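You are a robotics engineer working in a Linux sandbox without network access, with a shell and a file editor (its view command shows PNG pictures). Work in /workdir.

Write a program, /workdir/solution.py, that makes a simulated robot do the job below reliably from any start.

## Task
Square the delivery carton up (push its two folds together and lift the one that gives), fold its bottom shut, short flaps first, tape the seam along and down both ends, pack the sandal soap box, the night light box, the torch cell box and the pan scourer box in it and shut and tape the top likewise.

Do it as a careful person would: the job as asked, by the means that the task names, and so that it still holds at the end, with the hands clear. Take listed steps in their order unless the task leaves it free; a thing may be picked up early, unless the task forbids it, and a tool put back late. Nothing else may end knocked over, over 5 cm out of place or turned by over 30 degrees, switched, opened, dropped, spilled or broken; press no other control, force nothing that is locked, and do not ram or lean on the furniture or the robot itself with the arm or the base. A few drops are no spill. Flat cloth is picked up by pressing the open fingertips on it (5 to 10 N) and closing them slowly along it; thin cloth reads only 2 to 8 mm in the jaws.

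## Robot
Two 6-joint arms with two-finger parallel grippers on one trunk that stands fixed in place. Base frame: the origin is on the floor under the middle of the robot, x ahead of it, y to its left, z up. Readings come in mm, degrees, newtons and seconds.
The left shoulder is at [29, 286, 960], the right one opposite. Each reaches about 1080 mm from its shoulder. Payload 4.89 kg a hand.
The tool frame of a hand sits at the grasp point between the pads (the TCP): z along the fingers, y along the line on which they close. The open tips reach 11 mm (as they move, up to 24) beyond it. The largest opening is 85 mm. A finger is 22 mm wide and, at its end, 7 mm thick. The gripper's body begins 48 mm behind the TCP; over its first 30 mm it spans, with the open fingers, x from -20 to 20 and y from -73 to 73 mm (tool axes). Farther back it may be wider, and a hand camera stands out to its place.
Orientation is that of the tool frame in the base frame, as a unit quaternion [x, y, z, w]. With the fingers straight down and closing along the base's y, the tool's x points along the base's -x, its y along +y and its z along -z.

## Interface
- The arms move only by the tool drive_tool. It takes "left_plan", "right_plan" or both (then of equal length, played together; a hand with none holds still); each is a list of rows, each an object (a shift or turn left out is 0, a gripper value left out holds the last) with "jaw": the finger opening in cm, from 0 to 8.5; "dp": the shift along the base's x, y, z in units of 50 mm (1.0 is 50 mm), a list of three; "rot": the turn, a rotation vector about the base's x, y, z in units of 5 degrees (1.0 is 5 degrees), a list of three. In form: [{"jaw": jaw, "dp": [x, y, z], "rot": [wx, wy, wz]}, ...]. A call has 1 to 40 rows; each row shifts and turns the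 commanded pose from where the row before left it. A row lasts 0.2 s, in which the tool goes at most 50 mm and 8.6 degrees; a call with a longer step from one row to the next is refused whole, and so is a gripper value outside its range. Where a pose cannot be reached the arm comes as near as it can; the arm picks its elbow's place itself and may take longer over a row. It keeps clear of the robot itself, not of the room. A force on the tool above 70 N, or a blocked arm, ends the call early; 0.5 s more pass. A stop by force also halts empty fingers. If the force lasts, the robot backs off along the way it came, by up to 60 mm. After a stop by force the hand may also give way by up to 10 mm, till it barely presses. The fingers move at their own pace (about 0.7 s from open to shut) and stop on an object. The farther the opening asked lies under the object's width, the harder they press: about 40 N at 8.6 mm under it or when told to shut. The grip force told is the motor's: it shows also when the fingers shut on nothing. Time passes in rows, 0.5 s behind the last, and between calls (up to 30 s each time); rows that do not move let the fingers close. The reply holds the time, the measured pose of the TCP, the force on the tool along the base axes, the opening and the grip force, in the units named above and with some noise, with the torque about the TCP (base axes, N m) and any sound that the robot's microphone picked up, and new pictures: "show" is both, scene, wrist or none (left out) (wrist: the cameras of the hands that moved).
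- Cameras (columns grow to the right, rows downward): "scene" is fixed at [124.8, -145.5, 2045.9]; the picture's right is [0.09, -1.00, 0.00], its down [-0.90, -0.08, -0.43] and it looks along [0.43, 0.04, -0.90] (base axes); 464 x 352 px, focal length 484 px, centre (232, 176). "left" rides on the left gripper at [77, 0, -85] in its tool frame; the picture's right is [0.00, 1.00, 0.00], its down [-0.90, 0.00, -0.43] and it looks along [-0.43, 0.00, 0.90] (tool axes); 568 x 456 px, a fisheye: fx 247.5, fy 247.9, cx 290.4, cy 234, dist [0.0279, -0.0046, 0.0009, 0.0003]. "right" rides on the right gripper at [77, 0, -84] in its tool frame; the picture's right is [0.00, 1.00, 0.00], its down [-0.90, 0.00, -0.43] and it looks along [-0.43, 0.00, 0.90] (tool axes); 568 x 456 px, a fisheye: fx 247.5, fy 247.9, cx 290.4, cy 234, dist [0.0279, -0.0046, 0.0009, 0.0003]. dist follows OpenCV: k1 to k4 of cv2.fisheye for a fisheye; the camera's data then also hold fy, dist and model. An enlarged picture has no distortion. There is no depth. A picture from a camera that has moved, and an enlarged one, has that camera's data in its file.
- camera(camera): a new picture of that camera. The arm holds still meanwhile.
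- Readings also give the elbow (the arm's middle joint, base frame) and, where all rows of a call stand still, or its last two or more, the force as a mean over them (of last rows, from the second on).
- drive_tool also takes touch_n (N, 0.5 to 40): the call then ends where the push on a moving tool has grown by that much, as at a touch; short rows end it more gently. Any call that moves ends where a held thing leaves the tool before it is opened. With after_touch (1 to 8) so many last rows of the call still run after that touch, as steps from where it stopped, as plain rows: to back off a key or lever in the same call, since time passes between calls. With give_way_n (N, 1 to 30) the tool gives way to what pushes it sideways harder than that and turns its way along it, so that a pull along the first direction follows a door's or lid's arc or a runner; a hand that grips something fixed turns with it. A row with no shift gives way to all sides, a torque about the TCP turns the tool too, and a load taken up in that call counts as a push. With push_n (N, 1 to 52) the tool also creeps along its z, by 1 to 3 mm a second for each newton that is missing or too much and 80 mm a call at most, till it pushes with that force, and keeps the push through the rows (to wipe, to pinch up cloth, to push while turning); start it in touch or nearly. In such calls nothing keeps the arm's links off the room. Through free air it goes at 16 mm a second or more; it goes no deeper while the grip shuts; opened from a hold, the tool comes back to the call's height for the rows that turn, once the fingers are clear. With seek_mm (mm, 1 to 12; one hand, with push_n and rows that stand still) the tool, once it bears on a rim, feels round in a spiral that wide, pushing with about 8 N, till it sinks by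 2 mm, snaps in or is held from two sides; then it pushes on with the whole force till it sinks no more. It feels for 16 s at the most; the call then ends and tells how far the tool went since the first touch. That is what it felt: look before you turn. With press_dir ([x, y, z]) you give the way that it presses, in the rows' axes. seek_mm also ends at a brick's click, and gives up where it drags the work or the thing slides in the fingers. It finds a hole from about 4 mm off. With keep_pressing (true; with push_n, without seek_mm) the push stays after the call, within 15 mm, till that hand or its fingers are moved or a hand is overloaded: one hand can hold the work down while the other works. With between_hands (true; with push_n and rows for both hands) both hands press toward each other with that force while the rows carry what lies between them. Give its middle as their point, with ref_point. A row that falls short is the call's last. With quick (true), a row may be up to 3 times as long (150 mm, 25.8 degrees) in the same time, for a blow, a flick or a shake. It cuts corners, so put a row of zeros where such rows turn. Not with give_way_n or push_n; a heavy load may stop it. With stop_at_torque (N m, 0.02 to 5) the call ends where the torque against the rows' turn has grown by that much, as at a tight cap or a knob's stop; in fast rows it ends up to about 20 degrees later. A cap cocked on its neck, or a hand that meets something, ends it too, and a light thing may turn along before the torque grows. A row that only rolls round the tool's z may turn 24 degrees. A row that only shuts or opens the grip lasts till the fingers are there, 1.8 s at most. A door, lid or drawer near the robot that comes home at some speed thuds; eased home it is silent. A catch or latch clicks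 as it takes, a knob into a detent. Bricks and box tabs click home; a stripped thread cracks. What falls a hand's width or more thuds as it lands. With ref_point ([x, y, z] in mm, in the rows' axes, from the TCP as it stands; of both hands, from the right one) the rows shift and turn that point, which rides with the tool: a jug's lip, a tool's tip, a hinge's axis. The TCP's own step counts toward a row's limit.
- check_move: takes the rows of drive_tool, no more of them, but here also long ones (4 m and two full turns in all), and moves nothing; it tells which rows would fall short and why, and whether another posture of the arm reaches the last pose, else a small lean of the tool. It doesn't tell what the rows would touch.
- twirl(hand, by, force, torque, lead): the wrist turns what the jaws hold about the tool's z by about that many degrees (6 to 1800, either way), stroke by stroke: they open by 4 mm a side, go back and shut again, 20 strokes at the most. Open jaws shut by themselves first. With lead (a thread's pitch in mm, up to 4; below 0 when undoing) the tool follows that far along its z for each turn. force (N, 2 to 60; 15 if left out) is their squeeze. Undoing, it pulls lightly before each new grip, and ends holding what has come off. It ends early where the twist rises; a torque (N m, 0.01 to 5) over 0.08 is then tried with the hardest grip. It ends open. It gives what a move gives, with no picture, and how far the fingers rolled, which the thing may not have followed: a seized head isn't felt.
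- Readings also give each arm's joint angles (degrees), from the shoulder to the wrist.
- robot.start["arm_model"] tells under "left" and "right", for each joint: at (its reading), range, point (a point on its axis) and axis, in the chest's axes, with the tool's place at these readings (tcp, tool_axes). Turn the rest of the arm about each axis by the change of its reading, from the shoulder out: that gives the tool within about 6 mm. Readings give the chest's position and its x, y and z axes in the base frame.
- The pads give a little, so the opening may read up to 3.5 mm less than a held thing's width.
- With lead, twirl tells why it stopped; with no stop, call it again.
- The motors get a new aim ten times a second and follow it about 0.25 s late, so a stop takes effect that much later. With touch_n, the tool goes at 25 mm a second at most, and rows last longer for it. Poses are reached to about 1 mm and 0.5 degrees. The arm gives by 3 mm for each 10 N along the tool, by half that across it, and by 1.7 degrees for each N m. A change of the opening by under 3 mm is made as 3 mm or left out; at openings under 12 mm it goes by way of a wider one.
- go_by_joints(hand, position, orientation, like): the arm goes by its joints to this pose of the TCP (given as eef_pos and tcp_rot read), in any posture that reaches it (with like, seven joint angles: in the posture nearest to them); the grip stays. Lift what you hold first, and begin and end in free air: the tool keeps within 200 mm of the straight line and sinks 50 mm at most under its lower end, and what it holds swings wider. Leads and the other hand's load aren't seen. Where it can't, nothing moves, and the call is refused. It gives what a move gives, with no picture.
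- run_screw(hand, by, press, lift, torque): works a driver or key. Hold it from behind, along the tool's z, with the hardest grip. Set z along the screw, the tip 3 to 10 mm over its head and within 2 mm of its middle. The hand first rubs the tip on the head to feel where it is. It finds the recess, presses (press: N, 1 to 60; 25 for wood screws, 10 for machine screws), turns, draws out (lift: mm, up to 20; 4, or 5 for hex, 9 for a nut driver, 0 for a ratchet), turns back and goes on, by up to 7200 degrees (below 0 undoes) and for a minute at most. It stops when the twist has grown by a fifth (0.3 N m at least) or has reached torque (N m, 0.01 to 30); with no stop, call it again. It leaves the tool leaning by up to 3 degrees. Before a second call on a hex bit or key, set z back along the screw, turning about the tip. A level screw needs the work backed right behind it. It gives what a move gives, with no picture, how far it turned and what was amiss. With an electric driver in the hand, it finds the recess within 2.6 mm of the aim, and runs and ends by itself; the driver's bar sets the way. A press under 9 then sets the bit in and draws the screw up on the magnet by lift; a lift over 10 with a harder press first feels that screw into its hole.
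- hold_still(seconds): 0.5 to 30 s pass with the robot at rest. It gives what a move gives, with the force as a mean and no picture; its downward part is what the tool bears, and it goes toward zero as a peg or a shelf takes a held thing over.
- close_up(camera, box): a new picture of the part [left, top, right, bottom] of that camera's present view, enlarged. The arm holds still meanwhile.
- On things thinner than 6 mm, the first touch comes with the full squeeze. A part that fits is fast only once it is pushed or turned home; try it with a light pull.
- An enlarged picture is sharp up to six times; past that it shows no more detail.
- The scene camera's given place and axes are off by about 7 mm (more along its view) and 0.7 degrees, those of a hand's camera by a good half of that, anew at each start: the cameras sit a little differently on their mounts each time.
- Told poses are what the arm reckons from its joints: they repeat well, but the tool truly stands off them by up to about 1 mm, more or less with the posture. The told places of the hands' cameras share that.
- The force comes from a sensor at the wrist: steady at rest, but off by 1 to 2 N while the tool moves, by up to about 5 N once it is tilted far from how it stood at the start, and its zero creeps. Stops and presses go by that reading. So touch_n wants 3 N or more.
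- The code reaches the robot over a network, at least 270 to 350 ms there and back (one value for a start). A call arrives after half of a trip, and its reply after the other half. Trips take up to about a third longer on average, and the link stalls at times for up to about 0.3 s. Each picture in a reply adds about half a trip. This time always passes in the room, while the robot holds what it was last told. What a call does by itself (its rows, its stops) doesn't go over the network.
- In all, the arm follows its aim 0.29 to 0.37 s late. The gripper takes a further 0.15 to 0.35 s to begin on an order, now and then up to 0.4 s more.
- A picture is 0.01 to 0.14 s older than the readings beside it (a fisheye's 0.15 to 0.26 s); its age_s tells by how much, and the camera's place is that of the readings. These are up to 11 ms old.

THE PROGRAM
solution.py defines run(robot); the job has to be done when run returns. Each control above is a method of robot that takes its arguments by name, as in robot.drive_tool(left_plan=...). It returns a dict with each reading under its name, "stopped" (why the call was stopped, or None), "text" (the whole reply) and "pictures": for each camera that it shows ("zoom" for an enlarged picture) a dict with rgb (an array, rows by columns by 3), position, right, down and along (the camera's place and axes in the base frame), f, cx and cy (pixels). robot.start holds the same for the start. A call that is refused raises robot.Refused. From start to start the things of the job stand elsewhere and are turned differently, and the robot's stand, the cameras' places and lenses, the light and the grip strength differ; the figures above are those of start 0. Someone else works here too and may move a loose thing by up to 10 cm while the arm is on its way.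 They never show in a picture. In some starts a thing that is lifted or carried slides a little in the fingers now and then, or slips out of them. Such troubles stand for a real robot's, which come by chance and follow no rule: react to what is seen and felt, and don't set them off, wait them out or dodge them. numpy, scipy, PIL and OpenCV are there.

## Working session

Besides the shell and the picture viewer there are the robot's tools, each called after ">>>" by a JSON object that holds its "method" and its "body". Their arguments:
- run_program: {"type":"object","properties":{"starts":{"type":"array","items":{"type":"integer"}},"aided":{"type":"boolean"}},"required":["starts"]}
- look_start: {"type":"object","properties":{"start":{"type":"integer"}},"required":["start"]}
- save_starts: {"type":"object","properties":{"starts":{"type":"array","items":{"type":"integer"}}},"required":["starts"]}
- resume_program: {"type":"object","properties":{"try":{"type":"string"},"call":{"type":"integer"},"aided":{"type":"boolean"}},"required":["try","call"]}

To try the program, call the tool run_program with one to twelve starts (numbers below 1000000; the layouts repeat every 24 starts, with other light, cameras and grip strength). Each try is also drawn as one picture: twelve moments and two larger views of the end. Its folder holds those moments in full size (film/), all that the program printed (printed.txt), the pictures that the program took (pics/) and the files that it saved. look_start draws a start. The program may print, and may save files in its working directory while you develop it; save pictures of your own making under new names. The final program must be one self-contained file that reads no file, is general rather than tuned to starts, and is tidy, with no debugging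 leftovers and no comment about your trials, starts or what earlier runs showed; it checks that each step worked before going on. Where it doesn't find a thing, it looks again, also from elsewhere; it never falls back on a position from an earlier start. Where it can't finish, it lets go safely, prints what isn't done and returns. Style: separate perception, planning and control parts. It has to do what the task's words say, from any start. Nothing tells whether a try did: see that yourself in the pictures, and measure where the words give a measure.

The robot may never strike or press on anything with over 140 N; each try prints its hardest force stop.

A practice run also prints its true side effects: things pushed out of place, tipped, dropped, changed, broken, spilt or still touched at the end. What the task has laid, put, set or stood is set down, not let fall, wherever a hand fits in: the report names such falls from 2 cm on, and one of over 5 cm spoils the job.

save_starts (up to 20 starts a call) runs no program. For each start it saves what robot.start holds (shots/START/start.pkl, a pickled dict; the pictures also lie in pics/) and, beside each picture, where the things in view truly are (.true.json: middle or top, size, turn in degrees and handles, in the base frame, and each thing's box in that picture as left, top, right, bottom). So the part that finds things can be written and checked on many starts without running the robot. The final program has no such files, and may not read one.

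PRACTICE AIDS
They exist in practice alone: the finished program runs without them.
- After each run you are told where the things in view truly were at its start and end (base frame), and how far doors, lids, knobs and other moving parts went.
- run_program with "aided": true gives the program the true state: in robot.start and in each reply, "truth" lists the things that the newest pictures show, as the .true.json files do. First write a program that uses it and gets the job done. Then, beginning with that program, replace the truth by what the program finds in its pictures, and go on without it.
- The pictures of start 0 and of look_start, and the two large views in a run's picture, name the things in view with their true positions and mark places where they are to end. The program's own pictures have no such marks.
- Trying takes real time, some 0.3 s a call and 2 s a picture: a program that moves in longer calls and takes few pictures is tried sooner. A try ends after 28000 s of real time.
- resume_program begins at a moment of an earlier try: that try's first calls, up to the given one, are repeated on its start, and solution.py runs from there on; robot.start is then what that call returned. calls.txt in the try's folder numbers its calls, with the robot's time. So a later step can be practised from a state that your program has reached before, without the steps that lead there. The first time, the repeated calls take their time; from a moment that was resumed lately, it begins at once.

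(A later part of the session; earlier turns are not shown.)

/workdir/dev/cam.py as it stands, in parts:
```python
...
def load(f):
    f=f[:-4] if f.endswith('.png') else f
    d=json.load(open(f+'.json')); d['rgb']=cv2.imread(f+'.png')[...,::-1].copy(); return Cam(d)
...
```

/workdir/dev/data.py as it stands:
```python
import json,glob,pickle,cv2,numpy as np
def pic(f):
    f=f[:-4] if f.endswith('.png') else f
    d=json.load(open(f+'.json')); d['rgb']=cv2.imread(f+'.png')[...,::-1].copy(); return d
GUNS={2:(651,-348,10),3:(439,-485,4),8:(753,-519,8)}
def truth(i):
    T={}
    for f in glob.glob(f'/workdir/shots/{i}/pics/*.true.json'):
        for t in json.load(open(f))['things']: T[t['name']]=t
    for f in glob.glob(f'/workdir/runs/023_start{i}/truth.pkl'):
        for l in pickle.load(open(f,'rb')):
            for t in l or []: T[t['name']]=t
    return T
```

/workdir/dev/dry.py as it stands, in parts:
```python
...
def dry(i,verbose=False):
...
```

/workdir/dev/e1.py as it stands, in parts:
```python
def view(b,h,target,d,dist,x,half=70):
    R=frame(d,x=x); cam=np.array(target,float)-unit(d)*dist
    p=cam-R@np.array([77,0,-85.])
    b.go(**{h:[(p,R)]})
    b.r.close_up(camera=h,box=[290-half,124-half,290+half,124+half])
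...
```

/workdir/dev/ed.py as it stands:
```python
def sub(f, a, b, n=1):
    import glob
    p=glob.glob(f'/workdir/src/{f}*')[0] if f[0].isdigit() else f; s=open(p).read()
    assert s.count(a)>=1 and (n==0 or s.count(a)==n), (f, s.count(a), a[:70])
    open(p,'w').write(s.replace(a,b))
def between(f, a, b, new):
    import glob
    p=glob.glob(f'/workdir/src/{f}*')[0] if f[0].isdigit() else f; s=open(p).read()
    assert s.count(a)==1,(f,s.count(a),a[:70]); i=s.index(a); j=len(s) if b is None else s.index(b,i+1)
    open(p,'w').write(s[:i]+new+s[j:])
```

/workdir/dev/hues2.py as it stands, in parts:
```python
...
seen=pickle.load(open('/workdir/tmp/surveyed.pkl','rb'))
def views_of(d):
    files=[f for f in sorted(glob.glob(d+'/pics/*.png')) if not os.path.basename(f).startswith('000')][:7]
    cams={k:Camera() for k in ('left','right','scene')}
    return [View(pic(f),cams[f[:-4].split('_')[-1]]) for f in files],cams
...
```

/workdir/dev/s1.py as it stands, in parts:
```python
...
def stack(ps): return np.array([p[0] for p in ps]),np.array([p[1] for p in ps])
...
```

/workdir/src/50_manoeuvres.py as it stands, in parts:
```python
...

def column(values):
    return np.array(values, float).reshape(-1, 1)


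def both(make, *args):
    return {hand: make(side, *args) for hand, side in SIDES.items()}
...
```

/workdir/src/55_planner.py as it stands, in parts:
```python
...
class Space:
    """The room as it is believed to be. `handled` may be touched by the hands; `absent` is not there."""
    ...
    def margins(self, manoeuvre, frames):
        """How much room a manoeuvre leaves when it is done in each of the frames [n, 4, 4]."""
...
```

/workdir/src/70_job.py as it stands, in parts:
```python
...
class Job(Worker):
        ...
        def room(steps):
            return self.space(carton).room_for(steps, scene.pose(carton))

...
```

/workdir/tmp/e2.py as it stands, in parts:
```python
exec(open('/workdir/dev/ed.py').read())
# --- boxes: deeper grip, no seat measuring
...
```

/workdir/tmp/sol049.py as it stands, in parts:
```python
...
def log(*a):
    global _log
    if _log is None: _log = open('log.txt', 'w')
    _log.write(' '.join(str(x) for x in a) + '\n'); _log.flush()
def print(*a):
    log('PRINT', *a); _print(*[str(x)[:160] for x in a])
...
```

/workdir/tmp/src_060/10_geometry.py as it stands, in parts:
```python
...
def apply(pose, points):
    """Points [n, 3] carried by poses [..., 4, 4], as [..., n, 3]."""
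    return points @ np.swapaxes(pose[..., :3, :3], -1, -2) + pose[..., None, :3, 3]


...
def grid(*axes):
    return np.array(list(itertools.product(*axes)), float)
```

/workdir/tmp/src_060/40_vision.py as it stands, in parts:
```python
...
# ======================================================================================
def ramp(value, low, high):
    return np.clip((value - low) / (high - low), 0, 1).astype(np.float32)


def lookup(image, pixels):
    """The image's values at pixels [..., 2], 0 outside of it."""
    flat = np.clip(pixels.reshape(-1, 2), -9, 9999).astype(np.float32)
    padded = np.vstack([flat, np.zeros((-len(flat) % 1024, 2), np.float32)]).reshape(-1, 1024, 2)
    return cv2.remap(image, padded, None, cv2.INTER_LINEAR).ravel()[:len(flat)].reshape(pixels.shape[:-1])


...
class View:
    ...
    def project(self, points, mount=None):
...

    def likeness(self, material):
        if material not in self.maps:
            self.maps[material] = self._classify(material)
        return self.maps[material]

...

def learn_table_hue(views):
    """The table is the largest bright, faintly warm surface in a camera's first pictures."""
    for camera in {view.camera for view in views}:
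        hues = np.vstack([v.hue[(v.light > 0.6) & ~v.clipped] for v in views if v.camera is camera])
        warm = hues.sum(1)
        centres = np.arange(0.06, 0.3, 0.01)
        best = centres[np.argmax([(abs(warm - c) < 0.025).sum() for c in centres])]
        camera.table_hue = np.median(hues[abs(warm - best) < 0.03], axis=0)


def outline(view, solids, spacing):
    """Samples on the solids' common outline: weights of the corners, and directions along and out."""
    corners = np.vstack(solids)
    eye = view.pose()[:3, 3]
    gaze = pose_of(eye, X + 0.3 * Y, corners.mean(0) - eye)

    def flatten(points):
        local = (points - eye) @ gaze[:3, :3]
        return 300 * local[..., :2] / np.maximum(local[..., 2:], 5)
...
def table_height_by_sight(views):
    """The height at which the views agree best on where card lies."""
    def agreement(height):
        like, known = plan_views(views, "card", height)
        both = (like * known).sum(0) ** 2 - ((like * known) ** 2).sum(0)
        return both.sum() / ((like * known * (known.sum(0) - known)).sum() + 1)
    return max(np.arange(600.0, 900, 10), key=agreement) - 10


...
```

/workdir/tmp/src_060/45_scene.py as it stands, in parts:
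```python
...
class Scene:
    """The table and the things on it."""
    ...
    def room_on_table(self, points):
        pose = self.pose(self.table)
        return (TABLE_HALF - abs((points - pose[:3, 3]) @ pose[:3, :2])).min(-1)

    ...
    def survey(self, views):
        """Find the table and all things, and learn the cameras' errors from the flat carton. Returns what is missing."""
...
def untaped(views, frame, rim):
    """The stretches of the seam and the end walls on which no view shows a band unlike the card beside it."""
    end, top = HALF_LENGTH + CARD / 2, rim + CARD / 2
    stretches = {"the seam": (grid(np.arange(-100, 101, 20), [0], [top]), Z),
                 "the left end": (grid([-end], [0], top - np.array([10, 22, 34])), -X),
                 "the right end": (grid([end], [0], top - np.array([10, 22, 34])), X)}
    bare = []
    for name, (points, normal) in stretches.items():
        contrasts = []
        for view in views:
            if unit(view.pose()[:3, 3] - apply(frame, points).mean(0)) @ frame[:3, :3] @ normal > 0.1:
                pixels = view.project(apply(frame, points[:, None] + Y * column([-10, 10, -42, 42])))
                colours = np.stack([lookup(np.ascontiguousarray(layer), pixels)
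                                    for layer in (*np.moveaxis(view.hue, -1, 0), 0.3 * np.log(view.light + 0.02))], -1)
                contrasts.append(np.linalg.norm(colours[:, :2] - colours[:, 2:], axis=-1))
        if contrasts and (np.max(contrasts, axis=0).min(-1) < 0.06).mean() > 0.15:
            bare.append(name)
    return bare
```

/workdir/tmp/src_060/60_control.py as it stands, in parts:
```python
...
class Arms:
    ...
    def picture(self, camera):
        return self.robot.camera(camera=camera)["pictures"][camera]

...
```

View /workdir/tmp/m.png

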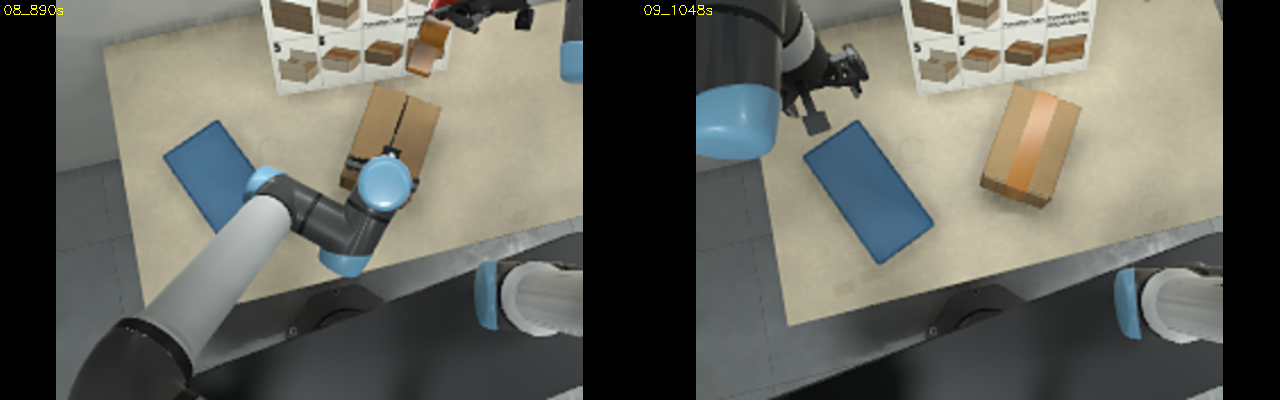

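```bash
cd /workdir && cat > tmp/e.py <<'E'
exec(open('/workdir/dev/ed.py').read())
s=open('/workdir/src/40_vision.py').read()
a,b=s.index('def learn_table_hue'),s.index('def outline(')
s=s[:a]+'''def learn_table_hue(views):
    """The table is the largest bright surface before the robot; the carton on it is the largest that is a set step warmer."""
    area = grid(np.arange(400, 951, 6), np.arange(-600, 451, 6), [USUAL_HEIGHT])
    for camera in {view.camera for view in views}:
        hues = np.vstack([view.bright_hues(area) for view in views if view.camera is camera])
        warm = hues.sum(1)
        centres = np.arange(-0.05, 0.4, 0.01)
        table, card = ((abs(warm - column(centres + step)) < 0.025).mean(1) for step in (0, 0.3))
        camera.table_hue = np.median(hues[abs(warm - centres[np.argmax(table ** 2 * (card + 0.003))]) < 0.03], axis=0)


'''+s[b:]
s=s.replace('''    def likeness(self, material):
''','''    def colours(self, points):
        """The two hues, the lightness and whether it is clipped, where points lie in the picture."""
        pixels = self.project(points)
        layers = (*np.moveaxis(self.hue, -1, 0), self.light, self.clipped)
        return np.stack([lookup(np.ascontiguousarray(layer, np.float32), pixels) for layer in layers], -1)

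    def bright_hues(self, points):
        colours = self.colours(points)
        return colours[(colours[:, 2] > 0.6) & (colours[:, 3] == 0), :2]

    def likeness(self, material):
''',1)
s=s.replace('''def ramp(value, low, high):''','''USUAL_HEIGHT = 750.0  # of a work table


def ramp(value, low, high):''',1)
s=s.replace("max(np.arange(600.0, 900, 10), key=agreement) - 10","max(USUAL_HEIGHT + np.arange(-150, 150, 10), key=agreement) - 10")
open('/workdir/src/40_vision.py','w').write(s)
sub('45','''                pixels = view.project(apply(frame, points[:, None] + Y * column([-10, 10, -42, 42])))
                colours = np.stack([lookup(np.ascontiguousarray(layer), pixels)
                                    for layer in (*np.moveaxis(view.hue, -1, 0), 0.3 * np.log(view.light + 0.02))], -1)
''','''                colours = view.colours(apply(frame, points[:, None] + Y * column([-10, 10, -42, 42])))[..., :3]
                colours[..., 2] = 0.3 * np.log(colours[..., 2] + 0.02)
''')
sub('50','''def column(values):
    return np.array(values, float).reshape(-1, 1)


''','')
E
python3 tmp/e.py; cat src/00_head.py src/10_geometry.py; cat dev/dry.py; cat dev/dryall.sh
```

```text
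"""Square up a flat carton, shut and tape its bottom, pack four boxes, shut and tape its top.

Parts: geometry, the robot's model, the things' shapes, perception, planning, control, the job.
Lengths are in mm, angles in degrees, forces in N. A pose is a 4 x 4 matrix in the base frame.
"""
import contextlib
import functools
import heapq
import itertools
import math
import re
from collections import Counter, namedtuple

import cv2
import numpy as np
from scipy.spatial import ConvexHull
from scipy.spatial.transform import Rotation

# ======================================================================================
# Geometry
# ======================================================================================
X, Y, Z = np.eye(3)
HANDS = ("left", "right")


class Failed(Exception):
    """A step of the job could not be done."""


class Slipped(Failed):
    """What a hand held has left its fingers."""


def sind(angle):
    return np.sin(np.radians(angle))


def cosd(angle):
    return np.cos(np.radians(angle))


def unit(v):
    v = np.asarray(v, float)
    return v / (np.linalg.norm(v, axis=-1, keepdims=True) + 1e-12)


def dot(a, b):
    return (a * b).sum(-1)


def wrap(angle, period=360):
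    return (angle + period / 2) % period - period / 2


def heading(azimuth):
    return np.stack([cosd(azimuth), sind(azimuth), 0.0 * np.asarray(azimuth)], -1)


def pose_of(point, x, z):
    """Poses at `point` with the z axis along `z` and the x axis as near to `x` as can be."""
    point, x, z = np.broadcast_arrays(np.asarray(point, float), x, unit(z))
    x = unit(x - z * dot(x, z)[..., None])
    pose = np.zeros(point.shape[:-1] + (4, 4))
    pose[..., :3, :] = np.stack([x, np.cross(z, x), z, point], -1)
    pose[..., 3, 3] = 1
    return pose


def shift(v):
    return pose_of(v, X, Z)


def turn(rotvec):
    pose = np.eye(4)
    pose[:3, :3] = Rotation.from_rotvec(np.asarray(rotvec, float), degrees=True).as_matrix()
    return pose


def planar(place, height):
    """Poses of things that stand level at places (x, y, yaw)."""
    place = np.asarray(place, float)
    return pose_of(place[..., :3] * [1, 1, 0] + height * Z, heading(place[..., 2]), Z)


def place_of(pose):
    return np.array([pose[0, 3], pose[1, 3], math.degrees(math.atan2(pose[1, 0], pose[0, 0]))])


def apply(pose, points):
    """Points [n, 3] carried by poses [..., 4, 4], as [..., n, 3]."""
    return points @ np.swapaxes(pose[..., :3, :3], -1, -2) + pose[..., None, :3, 3]


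def difference(a, b):
    """Shift and rotation vector, along the base axes, that lead from pose a to pose b."""
    return b[:3, 3] - a[:3, 3], Rotation.from_matrix(b[:3, :3] @ a[:3, :3].T).as_rotvec(degrees=True)


def blend(a, b, t):
    move, rotvec = difference(a, b)
    pose = turn(rotvec * t) @ a
    pose[:3, 3] = a[:3, 3] + move * t
    return pose


def grid(*axes):
    return np.array(list(itertools.product(*axes)), float)


exec(open('/workdir/dev/lib.py').read())
class Mock:
    class Refused(Exception): pass
    def __init__(s,st):
        s.start=st; s.t=0; s.n=0; s.w={h:85. for h in HANDS}; s.job=None; s.worst={}
        s.c={h:Arms(s).measured(h) for h in HANDS}
    def reply(s,stop=None):
        d={'stopped':stop,'text':'','time_s':s.t,'pictures':{}}
        for h in HANDS:
            d[h+'_eef_pos']=s.c[h][:3,3]; d[h+'_tcp_rot']=Rotation.from_matrix(s.c[h][:3,:3]).as_quat(); d[h+'_ft_force']=[0,0,0]; d[h+'_width']=max(s.w[h],22 if s.w[h]==0 else 0); d[h+'_finger_force']=20
        # clamp force
        gap=np.linalg.norm(s.c['left'][:3,3]-s.c['right'][:3,3])
        if s.w['left']==70 and gap<260: u=unit(s.c['right'][:3,3]-s.c['left'][:3,3]); d['right_ft_force']=17*u; d['left_ft_force']=-17*u
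        if s.w['left']==60 and s.w['right']==60 and s.c['left'][2,3]<775 and s.c['right'][2,3]>890: d['right_ft_force']=[0,0,15]
        return d
    def note(s,k,v):
        if v<s.worst.get(k,(1e9,))[0]: s.worst[k]=(round(float(v)),s.step)
    def drive_tool(s,left_plan=None,right_plan=None,touch_n=None,**kw):
        pl={h:v for h,v in(('left',left_plan),('right',right_plan)) if v}; s.n+=1; P={h:[] for h in HANDS}; stop=None
        assert len(set(map(len,pl.values())))==1 and max(map(len,pl.values()))<=40
        for i in range(len(next(iter(pl.values())))):
            for h,v in pl.items():
                r=v[i]; assert np.linalg.norm(r['dp'])<=1.001 and np.linalg.norm(r['rot'])<=1.72,r
                p=s.c[h][:3,3]+np.array(r['dp'])*50; s.c[h]=turn(np.array(r['rot'])*5)@s.c[h]; s.c[h][:3,3]=p; s.w[h]=r['jaw']*10
            for h in HANDS: P[h].append(s.c[h])
            s.t+=.2
            if touch_n and s.step.startswith('find') and min(s.c[h][2,3] for h in HANDS)<758.5: stop='changed by'; break
        s.t+=.9
        B={h:arm_body(h,np.array(P[h]),s.w[h]) for h in HANDS}
        s.note('room',min(b.room.min() for b in B.values()))
        s.note('links',arms_gap(B['left'],B['right'],99).min())
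        sc=s.job.scene
        if sc.table.place is not None:
            for th in (sc.leaflet,sc.tray,sc.table):
                O=Obstacles([apply(sc.pose(th),x) for x in th.solids()])
                if not s.step.startswith('pack') or th is not sc.tray: s.note(th.name,min(O.gap(b.centres,b.radii).min() for b in B.values()))
        return s.reply(stop)
    def hold_still(s,seconds): s.t+=seconds; return s.reply()
def dry(i,verbose=False):
    table,places=pickle.load(open(f'/workdir/tmp/layout{i}.pkl','rb'))
    m=Mock(pickle.load(open(f'/workdir/shots/{i}/start.pkl','rb'))); job=m.job=Job(m); sc=job.scene; m.pics=0
    def survey(v):
        sc.height=740; sc.table.place=_table(table)
        for x,p in zip([sc.carton,sc.gun,sc.tray,sc.leaflet]+sc.boxes,places): x.place=np.array(p,float)
        return []
    def look(c): m.pics+=len(c); return list(c)
    sc.survey=survey; sc.correct_height=lambda *a:None; sc.follow=lambda *a:0; sc.confirm=lambda *a:True; job.look=look
    job.arms.press_down=lambda h,f,u: job.arms.nudge(3,**{h:-2*Z})+0
    log=[]; choose=job.choose
    def ch(thing,options,*a):
        plan,mg=job.space(thing).best(options,sc.pose(thing),job.arms.aim)
        if mg<5 and f'{m.step[:9]}:{list(plan.phases)[2 if len(plan.phases)>2 else 1]}={mg:.0f}' not in log: log.append(f'{m.step[:9]}:{list(plan.phases)[2 if len(plan.phases)>2 else 1]}={mg:.0f}')
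        return choose(thing,options,*a)
    job.choose=ch; t0=time.time(); pl=[]
    carry=job.carry
    def cr(turns,*a):
        carry(turns,*a); pl.append(m.step[:4]+('~' if turns==0 else '')+str(sc.carton.place.round().astype(int).tolist()).replace(' ',''))
    job.carry=cr
    for name,step in job.steps():
        m.step=name; t1=time.time(); before=None if sc.carton.place is None else (sc.carton.place.copy(),sc.gun.place.copy())
        try: step()
        except Failed as e:
            print(i,'FAILED',name,e,pl,log,flush=True)
            if verbose: raise
            return job
        if before and abs(before[0]-sc.carton.place).max()>1 and name.startswith('squ'): pl.append(name[:4]+str(sc.carton.place.round().astype(int).tolist()).replace(' ',''))
        if before and abs(before[1]-sc.gun.place).max()>1 and name.startswith(('make','squ')): pl.append('GUN'+str((sc.gun.place-before[1]).round().astype(int).tolist()).replace(' ',''))
        if verbose: print(name,'%.0f %.0fs'%(m.t,time.time()-t1),flush=True)
    print(i,f'ok t{m.t:.0f} calls{m.n} pics{m.pics} cpu{time.time()-t0:.0f}',*pl,{k:(v[0],v[1][:9]) for k,v in m.worst.items() if v[0]<5},*log,flush=True)
    return job
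gun_in_hand=lambda v,t,g:g
Scene.glance=lambda *a:False
untaped=lambda *a:[]
_d=Roller._drive
Roller._drive=lambda s,leg,step:(leg[3][-1,0],_d(s,leg,step)[1])
if __name__=='__main__':
    dry(int(sys.argv[1]),len(sys.argv)==2)
#!/bin/bash
cd /workdir; export OMP_NUM_THREADS=1
L="${@:-$(seq 0 23)}"; echo $L | tr ' ' '\n' | xargs -P2 -I{} python3 dev/dry.py {} -q 2>&1 | sort -n
```

```bash
cd /workdir && cat > tmp/e.py <<'E'
exec(open('/workdir/dev/ed.py').read())
sub('10','''def grid(*axes):''','''def column(values):
    return np.array(values, float).reshape(-1, 1)


def grid(*axes):''')
E
python3 tmp/e.py
cat > dev/surveys.py <<'E'
# survey perception on the stored first pictures of all starts, compared with the run's own result
import sys; _args=sys.argv[1:]; __name__='x'
exec(open('/workdir/dev/hues2.py').read())
import json
k,m=(int(a) for a in _args[:2])
for n,d in sorted(seen.items())[k::m]:
    V,cams=views_of(d); sc=Scene(); shares={}
    ad=sc._adopt
    def adopt(t,r,v): shares[t.name[:5]]=round(r.share,2); return ad(t,r,v)
    sc._adopt=adopt
    miss=sc.survey(V)
    S=json.load(open(d+'/state.json')); e=''
    if '1' in S:
        j=Job.__new__(Job); 
        ref=[t[0] for t in S['1']['things']]
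        e=max(np.linalg.norm(t.place[:2]-r[:2]) for t,r in zip([sc.carton,sc.gun,sc.tray,sc.leaflet]+sc.boxes,ref) if t.place is not None).round()
    print(n,[t.name for t in miss],'h%.0f'%sc.height,'w',[round(float(c.table_hue.sum()),2) for c in cams.values()],'err',e,*[f'{a}={b}' for a,b in shares.items()],flush=True)
E
export OMP_NUM_THREADS=1; (python3 dev/surveys.py 0 2 > tmp/s0.txt 2>&1 & python3 dev/surveys.py 1 2 > tmp/s1.txt 2>&1; wait); sort -n tmp/s0.txt tmp/s1.txt
```

```text
1 [] h736 w [0.17, 0.13, 0.19] err 78.0 carto=0.95 tray=0.83 tape =0.88 torch=0.75 sanda=0.81 night=0.84 pan s=0.94
7 [] h732 w [0.17, 0.09, 0.21] err 78.0 carto=0.93 tray=0.78 tape =0.89 torch=0.88 sanda=0.8 night=0.78 pan s=0.96
24 [] h739 w [0.11, 0.2, 0.16] err 80.0 carto=0.9 tray=0.7 tape =0.9 torch=0.82 sanda=0.81 night=0.77 pan s=0.94
26 [] h735 w [0.17, 0.19, 0.18] err 0.0 carto=0.9 tray=0.62 tape =0.92 torch=0.53 sanda=0.8 night=0.82 pan s=0.96
27 [] h738 w [0.14, 0.19, 0.2] err 1.0 carto=0.93 tray=0.78 tape =0.95 torch=0.83 sanda=0.84 night=0.69 pan s=0.83
28 [] h738 w [0.31, 0.15, 0.15] err 79.0 carto=0.86 tray=0.52 tape =0.94 torch=0.82 sanda=0.65 night=0.8 pan s=0.99
29 [] h738 w [0.11, 0.1, 0.2] err 0.0 carto=0.9 tray=0.76 tape =0.9 torch=0.87 sanda=0.91 night=0.78 pan s=0.96
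30 [] h741 w [0.12, 0.12, 0.26] err 78.0 carto=0.97 tray=0.87 tape =0.92 torch=0.85 sanda=0.93 night=0.83 pan s=0.95
31 [] h743 w [0.16, 0.17, 0.19] err 79.0 carto=0.96 tray=0.86 tape =0.92 torch=0.85 sanda=0.91 night=0.73 pan s=0.94
32 [] h738 w [0.18, 0.14, 0.13] err 1.0 carto=0.88 tray=0.81 tape =0.97 torch=0.83 sanda=0.86 night=0.73 pan s=1.0
33 [] h738 w [0.18, 0.14, 0.21] err 0.0 carto=0.92 tray=0.81 tape =0.92 torch=0.86 sanda=0.89 night=0.95 pan s=0.98
34 [] h730 w [0.2, 0.11, 0.19] err 82.0 carto=0.86 tray=0.76 tape =0.93 torch=0.78 sanda=0.78 night=0.83 pan s=0.99
35 [] h741 w [0.05, 0.18, 0.14] err 0.0 carto=0.85 tray=0.88 tape =0.93 torch=0.74 sanda=0.76 night=0.87 pan s=0.96
36 [] h738 w [0.19, 0.21, 0.19] err 77.0 carto=0.93 tray=0.71 tape =0.94 torch=0.67 sanda=0.78 night=0.82 pan s=0.92
37 [] h739 w [0.11, 0.13, 0.19] err 1.0 carto=1.0 tray=0.84 tape =0.89 torch=0.89 sanda=0.85 night=0.81 pan s=0.93
38 [] h737 w [0.12, 0.16, 0.11] err 78.0 carto=0.88 tray=0.83 tape =0.93 torch=0.74 sanda=0.82 night=0.87 pan s=0.9
39 [] h738 w [0.15, 0.13, 0.2] err 79.0 carto=0.94 tray=0.77 tape =0.93 torch=0.86 sanda=0.94 night=0.75 pan s=0.96
40 [] h741 w [0.15, 0.21, 0.17] err 0.0 carto=0.91 tray=0.83 tape =0.92 torch=0.76 sanda=0.86 night=0.9 pan s=0.94
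41 [] h738 w [0.16, 0.19, 0.17] err 79.0 carto=0.88 tray=0.74 tape =0.95 torch=0.9 sanda=0.88 night=0.84 pan s=0.94
42 [] h737 w [0.14, 0.15, 0.14] err 79.0 carto=0.88 tray=0.74 tape =0.93 torch=0.79 sanda=0.76 night=0.86 pan s=0.96
43 [] h740 w [0.16, 0.19, 0.13] err 1.0 carto=0.9 tray=0.86 tape =0.94 torch=0.92 sanda=0.88 night=0.93 pan s=0.94
44 [] h738 w [0.19, 0.21, 0.15] err 78.0 carto=0.9 tray=0.9 tape =0.92 torch=0.83 sanda=0.83 night=0.81 pan s=0.98
45 [] h740 w [0.21, 0.17, 0.26] err 80.0 carto=0.92 tray=0.66 tape =0.92 torch=0.88 sanda=0.84 night=0.93 pan s=0.88
46 [] h737 w [0.15, 0.09, 0.18] err 0.0 carto=0.88 tray=0.62 tape =0.94 torch=0.8 sanda=0.68 night=0.81 pan s=0.98
47 [] h740 w [0.13, 0.19, 0.14] err 79.0 carto=0.9 tray=0.71 tape =0.88 torch=0.81 sanda=0.79 night=0.79 pan s=0.98
50 [] h742 w [0.12, 0.15, 0.14] err 0.0 carto=0.85 tray=0.58 tape =0.92 torch=0.49 sanda=0.8 night=0.76 pan s=0.98
51 [] h737 w [0.14, 0.17, 0.15] err 4.0 carto=0.89 tray=0.85 tape =0.93 torch=0.77 sanda=0.88 night=0.74 pan s=0.75
58 [] h736 w [0.21, 0.19, 0.2] err 0.0 carto=0.9 tray=0.83 tape =0.92 torch=0.77 sanda=0.7 night=0.88 pan s=1.0
59 [] h741 w [0.19, 0.18, 0.19] err 0.0 carto=0.9 tray=0.77 tape =0.96 torch=0.71 sanda=0.74 night=0.87 pan s=0.91
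60 [] h740 w [0.24, 0.24, 0.19] err 0.0 carto=0.89 tray=0.66 tape =0.95 torch=0.75 sanda=0.79 night=0.84 pan s=0.96
61 [] h744 w [0.2, 0.21, 0.16] err 0.0 carto=1.0 tray=0.85 tape =0.91 torch=0.84 sanda=0.81 night=0.84 pan s=0.9
63 [] h739 w [0.16, 0.13, 0.16] err 0.0 carto=0.95 tray=0.73 tape =0.92 torch=0.85 sanda=0.95 night=0.74 pan s=0.9
64 [] h745 w [0.19, 0.12, 0.14] err 0.0 carto=0.86 tray=0.62 tape =0.96 torch=0.73 sanda=0.84 night=0.89 pan s=0.98
65 [] h739 w [0.12, 0.16, 0.14] err 0.0 carto=0.91 tray=0.88 tape =0.9 torch=0.89 sanda=0.85 night=0.73 pan s=0.94
67 [] h742 w [0.16, 0.19, 0.17] err 0.0 carto=0.9 tray=0.82 tape =0.94 torch=0.95 sanda=0.88 night=0.98 pan s=0.95
68 [] h741 w [0.16, 0.19, 0.17] err 0.0 carto=0.9 tray=0.88 tape =0.9 torch=0.85 sanda=0.89 night=0.84 pan s=0.98
70 [] h744 w [0.22, 0.18, 0.2] err 8.0 carto=0.9 tray=0.74 tape =0.94 torch=0.82 sanda=0.76 night=0.88 pan s=0.96
72 [] h738 w [0.19, 0.17, 0.13] err 0.0 carto=0.87 tray=0.75 tape =0.95 torch=0.84 sanda=0.88 night=0.81 pan s=0.97
73 [] h741 w [0.17, 0.14, 0.19] err 0.0 carto=0.92 tray=0.86 tape =0.86 torch=0.75 sanda=0.79 night=0.84 pan s=0.94
74 [] h739 w [0.22, 0.11, 0.18] err 11.0 carto=0.88 tray=0.7 tape =0.95 torch=0.48 sanda=0.81 night=0.81 pan s=0.92
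75 [] h739 w [0.13, 0.19, 0.13] err 0.0 carto=0.95 tray=0.78 tape =0.96 torch=0.83 sanda=0.93 night=0.74 pan s=0.87
76 [] h736 w [0.08, 0.17, 0.15] err 0.0 carto=0.89 tray=0.56 tape =0.93 torch=0.78 sanda=0.71 night=0.84 pan s=0.95
77 [] h738 w [0.23, 0.12, 0.15] err 0.0 carto=0.88 tray=0.68 tape =0.93 torch=0.78 sanda=0.89 night=0.72 pan s=0.96
78 [] h737 w [0.19, 0.17, 0.11] err 0.0 carto=0.92 tray=0.82 tape =0.91 torch=0.85 sanda=0.95 night=0.77 pan s=0.94
79 [] h742 w [0.22, 0.15, 0.22] err 0.0 carto=0.93 tray=0.82 tape =0.89 torch=0.86 sanda=0.9 night=0.74 pan s=0.96
80 [] h736 w [0.15, 0.14, 0.15] err 0.0 carto=0.88 tray=0.85 tape =0.96 torch=0.88 sanda=0.85 night=0.76 pan s=0.99
81 [] h739 w [0.16, 0.1, 0.22] err 0.0 carto=0.89 tray=0.76 tape =0.94 torch=0.83 sanda=0.95 night=0.95 pan s=0.98
82 [] h736 w [0.14, 0.14, 0.15] err 0.0 carto=0.91 tray=0.88 tape =0.89 torch=0.75 sanda=0.78 night=0.94 pan s=0.98
83 [] h734 w [0.11, 0.16, 0.22] err 1.0 carto=0.83 tray=0.79 tape =0.96 torch=0.78 sanda=0.67 night=0.86 pan s=0.94
84 [] h738 w [0.18, 0.03, 0.13] err  carto=0.92 tray=0.73 tape =0.95 torch=0.74 sanda=0.75 night=0.85 pan s=0.94
85 [] h741 w [0.11, 0.17, 0.15] err 0.0 carto=0.99 tray=0.9 tape =0.9 torch=0.89 sanda=0.89 night=0.88 pan s=0.93
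86 [] h739 w [0.14, 0.1, 0.21] err 1.0 carto=0.84 tray=0.82 tape =0.93 torch=0.8 sanda=0.78 night=0.85 pan s=0.9
87 [] h739 w [0.22, 0.17, 0.19] err 4.0 carto=0.89 tray=0.79 tape =0.95 torch=0.88 sanda=0.91 night=0.76 pan s=0.95
88 [] h739 w [0.2, 0.16, 0.19] err 0.0 carto=0.89 tray=0.81 tape =0.96 torch=0.87 sanda=0.82 night=0.93 pan s=0.96
89 [] h738 w [0.19, 0.17, 0.17] err 0.0 carto=0.9 tray=0.84 tape =0.93 torch=0.91 sanda=0.84 night=0.82 pan s=0.96
90 [] h735 w [0.19, 0.24, 0.19] err 1.0 carto=0.86 tray=0.66 tape =0.94 torch=0.82 sanda=0.76 night=0.83 pan s=0.98
91 [] h742 w [0.21, 0.15, 0.15] err 0.0 carto=0.9 tray=0.88 tape =0.94 torch=0.94 sanda=0.91 night=0.97 pan s=0.93
92 [] h741 w [0.22, 0.21, 0.21] err 0.0 carto=0.86 tray=0.84 tape =0.9 torch=0.8 sanda=0.93 night=0.88 pan s=0.95
93 [] h739 w [0.16, 0.16, 0.31] err 0.0 carto=0.93 tray=0.7 tape =0.92 torch=0.79 sanda=0.84 night=0.93 pan s=0.85
94 [] h735 w [0.19, 0.17, 0.21] err 0.0 carto=0.92 tray=0.61 tape =0.92 torch=0.79 sanda=0.73 night=0.82 pan s=0.96
95 [] h748 w [0.19, 0.24, 0.18] err 0.0 carto=0.9 tray=0.77 tape =0.89 torch=0.8 sanda=0.84 night=0.81 pan s=0.98
```

```bash
cd /workdir && python3 - <<'E'
s=open('dev/dry.py').read()
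s=s.replace("if __name__=='__main__':\n    dry(int(sys.argv[1]),len(sys.argv)==2)","""if __name__=='__main__':
    _route=Space.route; _routes=[]
    def route(s,starts,goals,jaws,loads,still):
        if loads:
            sc=s.scene
            _routes.append(dict(starts={h:p.copy() for h,p in starts.items()},goals=goals,jaws=jaws,loads=loads,still=still,others=s.others.planes,handled=s.handled.planes,table=sc.table.place.copy()))
        return _route(s,starts,goals,jaws,loads,still)
    Space.route=route
    dry(int(sys.argv[1]),len(sys.argv)==2)
    pickle.dump(_routes,open(f'/workdir/tmp/routes{sys.argv[1]}.pkl','wb'))""")
open('dev/dry.py','w').write(s)
E
cp tmp/dry.txt tmp/dry_old.txt; nohup dev/dryall.sh > tmp/dry.txt 2>&1 &
sleep 575; cat tmp/dry.txt
```

```text
(no output)
```

```bash
cd /workdir && cat dev/ends.py; python3 dev/ends.py 060
```

```text
# crops of the tape check pictures: bottom (L,R), top (L,R) per run -> tmp/m.png
import sys,glob,re,os,cv2,numpy as np
rows=[]
for d in sorted(sum([glob.glob(f'/workdir/runs/{p}*') for p in sys.argv[1:]],[])):
    files=[f for f in sorted(glob.glob(d+'/pics/*.png')) if not os.path.basename(f).startswith('000')]
    if os.path.exists(d+'/log.txt'):
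        k=0;last={}
        for l in open(d+'/log.txt'):
            if l.startswith('== '): st=int(l.split()[1])
            if re.match(r'  \d+ cam ',l): last.setdefault(st,[]).append(k); k+=1
        idx=last.get(5,[0,0])[-2:]+last.get(14,[0,0])[-2:]
    else: idx=[-2,-1]
    ims=[cv2.imread(files[i])[40:215,170:410].copy() for i in idx]
    cv2.putText(ims[0],d.split('start')[-1],(2,14),0,0.5,(0,255,255),1)
    rows.append(np.hstack(ims))
n=8//len(idx)
rows+=[rows[0]*0]*(-len(rows)%n)
cv2.imwrite('/workdir/tmp/m.png',np.vstack([np.hstack(rows[i:i+n]) for i in range(0,len(rows),n)]))
```

View /workdir/tmp/m.png

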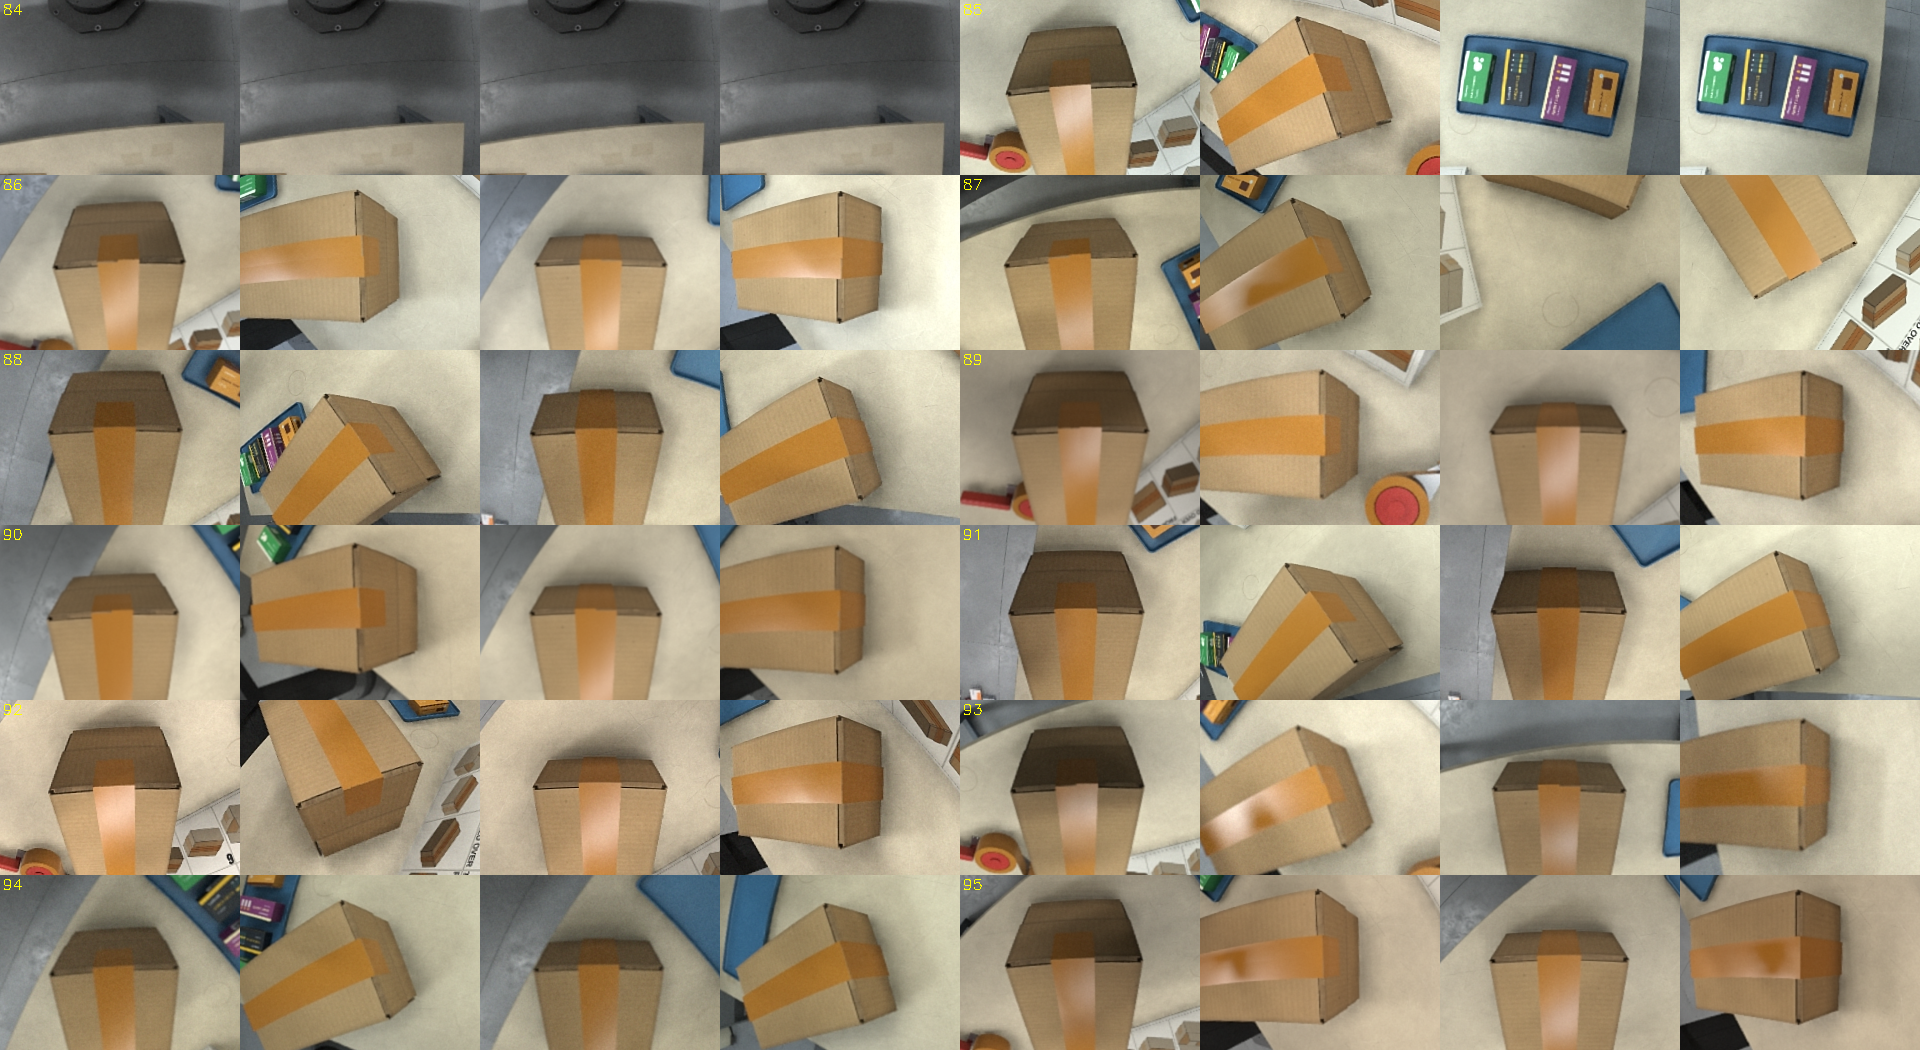

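```bash
cd /workdir && for i in $(seq 57); do pgrep -f dev/dry.py >/dev/null || break; sleep 10; done; cut -c1-330 tmp/dry.txt; ls tmp/routes*.pkl | wc -l
```

```text
0 ok t821 calls231 pics76 cpu31 squa[713,-224,-41] stan[563,-124,-40] lay [538,-149,-50] set [588,-99,-40] {}
1 ok t858 calls236 pics76 cpu19 squa[514,-164,-90] stan[514,-189,-40] lay [539,-214,-70] set [539,-239,-50] {}
2 ok t861 calls233 pics76 cpu31 squa[492,-1,-80] stan[517,-101,-40] lay [467,-101,-60] set [517,-76,-30] {}
3 ok t954 calls274 pics90 cpu70 GUN[40,-80,30] squa[380,-195,-80] stan[380,-195,-80] tape~[405,-120,-20] lay [430,-145,-70] set [430,-145,-60] tape~[380,-120,-20] {'room': (-2, 'tape the ')} tape the :roll=-1
4 ok t856 calls234 pics76 cpu41 squa[743,-186,-57] stan[618,-161,-50] lay [618,-211,-70] set [693,-186,-40] {}
5 ok t865 calls241 pics80 cpu56 squa[626,-128,-30] stan[601,-253,-50] lay [601,-178,-90] set [626,-178,-40] {}
6 ok t842 calls232 pics76 cpu27 squa[559,-249,-79] stan[559,-249,-50] lay [559,-199,-70] set [559,-199,-50] {}
7 ok t846 calls234 pics76 cpu27 squa[471,-170,-69] stan[471,-220,-40] lay [446,-170,-70] set [496,-170,-40] {}
8 ok t853 calls235 pics76 cpu28 squa[614,-123,-72] stan[564,-123,-40] lay [589,-173,-70] set [589,-173,-50] {}
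9 ok t853 calls235 pics76 cpu35 squa[767,-183,-53] stan[617,-183,-50] lay [667,-183,-80] set [692,-183,-40] {}
10 ok t938 calls263 pics86 cpu79 GUN[20,-80,30] squa[354,-194,-80] stan~[404,-169,-80] stan[454,-294,-50] lay [404,-219,-70] set [454,-219,-40] {}
11 ok t951 calls264 pics88 cpu99 squa[843,-145,-70] stan[718,-145,-80] tape~[718,-170,-40] lay ~[693,-170,-70] lay [668,-195,-80] set [718,-170,-40] {}
12 ok t994 calls278 pics92 cpu120 squa[795,-154,-90] stan[745,-154,-90] tape~[720,-104,-40] lay ~[695,-104,-80] lay [670,-129,-90] set [720,-104,-40] pack~[695,-79,-90] tape~[745,-154,-40] {}
13 ok t984 calls284 pics96 cpu114 squa[329,-214,-80] stan~[454,-264,-50] stan[454,-264,-60] tape~[454,-239,-40] lay ~[404,-239,-70] lay [429,-264,-90] set [429,-239,-90] tape~[479,-289,-50] {}
14 ok t861 calls234 pics76 cpu24 squa[625,-211,-65] stan[600,-236,-50] lay [575,-261,-60] set [600,-261,-50] {}
15 ok t879 calls245 pics78 cpu39 GUN[40,-80,15] squa[427,-229,-93] stan[402,-129,-20] lay [427,-179,-80] set [502,-229,-50] {}
16 ok t1027 calls295 pics98 cpu241 squa[797,-258,-60] GUN[40,-40,-30] stan[747,-208,-80] tape~[747,-233,-40] lay ~[747,-233,-80] lay [747,-258,-70] set ~[722,-283,-70] set [747,-233,-60] tape~[747,-258,-40] {} tape the :squeeze=5
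17 ok t927 calls257 pics82 cpu74 GUN[20,-20,30] squa[410,-221,-97] stan~[410,-221,-80] stan[485,-371,-60] lay [485,-246,-90] set [510,-271,-50] {}
18 ok t857 calls234 pics76 cpu56 squa[720,-167,-54] stan[620,-167,-50] lay [620,-167,-70] set [695,-167,-40] {}
19 ok t950 calls266 pics88 cpu210 squa[786,-171,-64] stan[736,-221,-80] tape~[711,-221,-30] lay ~[736,-246,-80] lay [711,-246,-70] set [736,-221,-60] tape~[736,-221,-30] {}
20 ok t875 calls245 pics78 cpu61 GUN[0,0,15] squa[453,-257,-101] stan[478,-407,-60] lay [428,-332,-90] set [478,-182,-40] {'room': (2, 'tape the ')}
21 ok t913 calls255 pics82 cpu39 GUN[0,-40,15] squa[606,-220,-100] stan[581,-270,-50] lay [581,-245,-70] set [656,-195,-50] {}
22 ok t984 calls283 pics96 cpu151 squa[811,-180,-70] stan[711,-180,-80] tape~[736,-130,-40] lay ~[686,-105,-80] lay [686,-155,-80] set [736,-105,-40] pack~[736,-80,-80] tape~[736,-130,-40] {}
23 ok t872 calls234 pics76 cpu43 squa[580,-166,-112] stan[480,-391,-60] lay [455,-291,-90] set [530,-291,-50] {}
24
```

```bash
cd /workdir && cat > dev/routes.py <<'E'
# statistics of recorded loaded routes (tmp/routesN.pkl)
exec(open('/workdir/dev/lib.py').read())
def space_of(r):
    sc=Scene(); sc.height=740; sc.table.place=r['table']; s=Space(sc); s.others.planes=r['others']; s.handled.planes=r['handled']; return s
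def stat(r):
    s=space_of(r); t=time.time(); way=s.route(r['starts'],r['goals'],r['jaws'],r['loads'],r['still']); t=time.time()-t
    (h,load),=r['loads'].items()
    c=apply(way[h],load[:,:3])[:,np.argmax(load[:,3])]; d=np.linalg.norm(np.diff(c,axis=0),axis=1); c=c[1:]
    H=c[:,2]-740; room=s.scene.room_on_table(c)
    p=1/(1+(np.maximum(room,1)/(0.7*H))**3)
    return np.array([d.sum(),(H*d).sum()/d.sum(),H.max(),room.min(),100*(p*d).sum()/d.sum(),t])
A=[]
for i in range(24):
    R=[r for r in pickle.load(open(f'/workdir/tmp/routes{i}.pkl','rb')) if not r['still'] and len(next(iter(r['loads'].values())))==int(sys.argv[1])]
    a=np.array([stat(r) for r in R]); A.append(a)
    if len(sys.argv)>2: print(i,*[x.round().astype(int) for x in a])
A=np.vstack(A); print('len meanH maxH minroom risk% cpu',A.mean(0),'max',A.max(0))
E
OMP_NUM_THREADS=1 python3 dev/routes.py 6 v;  OMP_NUM_THREADS=1 python3 dev/routes.py 3
```

```text
0 [384 226 312 180  28   0] [972 290 357  62  36   0] [358 184 238 214  14   0] [902 220 354  96  27   0]
1 [551 301 382 280  26   0] [874 316 377  80  62   0] [449 244 309 254  18   0] [865 290 377 128  51   0]
2 [535 325 472 256  28   0] [755 306 427  88  49   0] [496 273 398 259  17   0] [665 255 299  80  38   0]
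3 [578 304 382 264  28   0] [916 320 377  76  54   0] [480 243 308 274  15   0] [949 296 377  53  51   0]
4 [400 268 382 192  40   0] [896 304 427  20  51   0] [479 281 398 265  26   0] [720 252 299  73  37   0]
5 [510 334 472 273  31   0] [697 302 427  14  59   0] [489 280 398 273  19   0] [635 249 299  20  49   0]
6 [527 332 472 290  28   0] [787 300 427  95  46   0] [492 279 398 292  20   0] [744 231 354  99  34   0]
7 [664 294 377 133  44   0] [834 315 377  89  63   0] [521 267 308 274  21   0] [922 291 377 115  52   0]
8 [329 206 312 254  15   0] [909 310 427  34  52   0] [498 275 398 250  30   0] [773 240 354  73  38   0]
9 [365 229 312  82  42   0] [773 227 357  69  26   0] [367 225 308 179  31   0] [971 247 334  -4  42   0]
10 [539 338 472 269  34   0] [845 320 377 164  49   0] [520 265 308 254  22   0] [841 293 377 147  43   0]
11 [544 328 472 273  36   0] [815 313 427  41  54   0] [487 279 398 261  27   0] [682 223 354  41  43   0]
12 [372 209 312 260  15   0] [868 278 427   7  50   0] [400 220 308 267  14   0] [736 221 354  27  44   0]
13 [577 337 472 263  35   0] [793 317 377 129  50   0] [487 289 398 259  27   0] [714 262 354 159  35   0]
14 [414 266 382 268  20   0] [952 307 377 -35  81   0] [502 278 398 268  21   0] [730 236 354  59  43   0]
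15 [500 271 382 288  18   0] [900 321 377  22  59   0] [494 287 398 258  27   0] [865 291 377 170  39   0]
16 [440 264 382 164  41   0] [764 275 352  53  39   0] [392 221 308 151  35   0] [679 215 279  40  33   0]
17 [517 337 472 303  30   0] [867 338 427 165  52   0] [499 285 398 251  28   0] [817 289 377 165  40   0]
18 [310 212 312 198  24   0] [926 308 427  10  51   0] [520 276 398 279  23   0] [723 221 354  59  39   0]
19 [561 327 472 170  55   0] [957 328 413 -30  57   0] [494 279 398 187  44   0] [903 283 342 -12  53   0]
20 [547 339 472 278  33   0] [752 313 377 139  54   0] [446 222 308 292  12   0] [905 291 377  80  52   0]
21 [580 334 472 262  27   0] [811 312 377   8  70   0] [467 227 308 261  12   0] [943 293 377  38  61   0]
22 [419 263 382 247  28   0] [807 283 427  36  50   0] [375 220 308 239  19   0] [735 223 354  36  43   0]
23 [504 337 472 259  37   0] [725 296 427  24  57   0] [496 282 398 265  19   0] [816 286 377  47  70   0]
len meanH maxH minroom risk% cpu [649.  277.7 378.1 155.   37.6   0.1] max [971.6 339.4 471.7 302.6  81.3   0.2]
len meanH maxH minroom risk% cpu [522.7 232.1 283.7 142.5  36.    0.1] max [1217.2  348.3  441.5  264.2   89.9    0.6]
```

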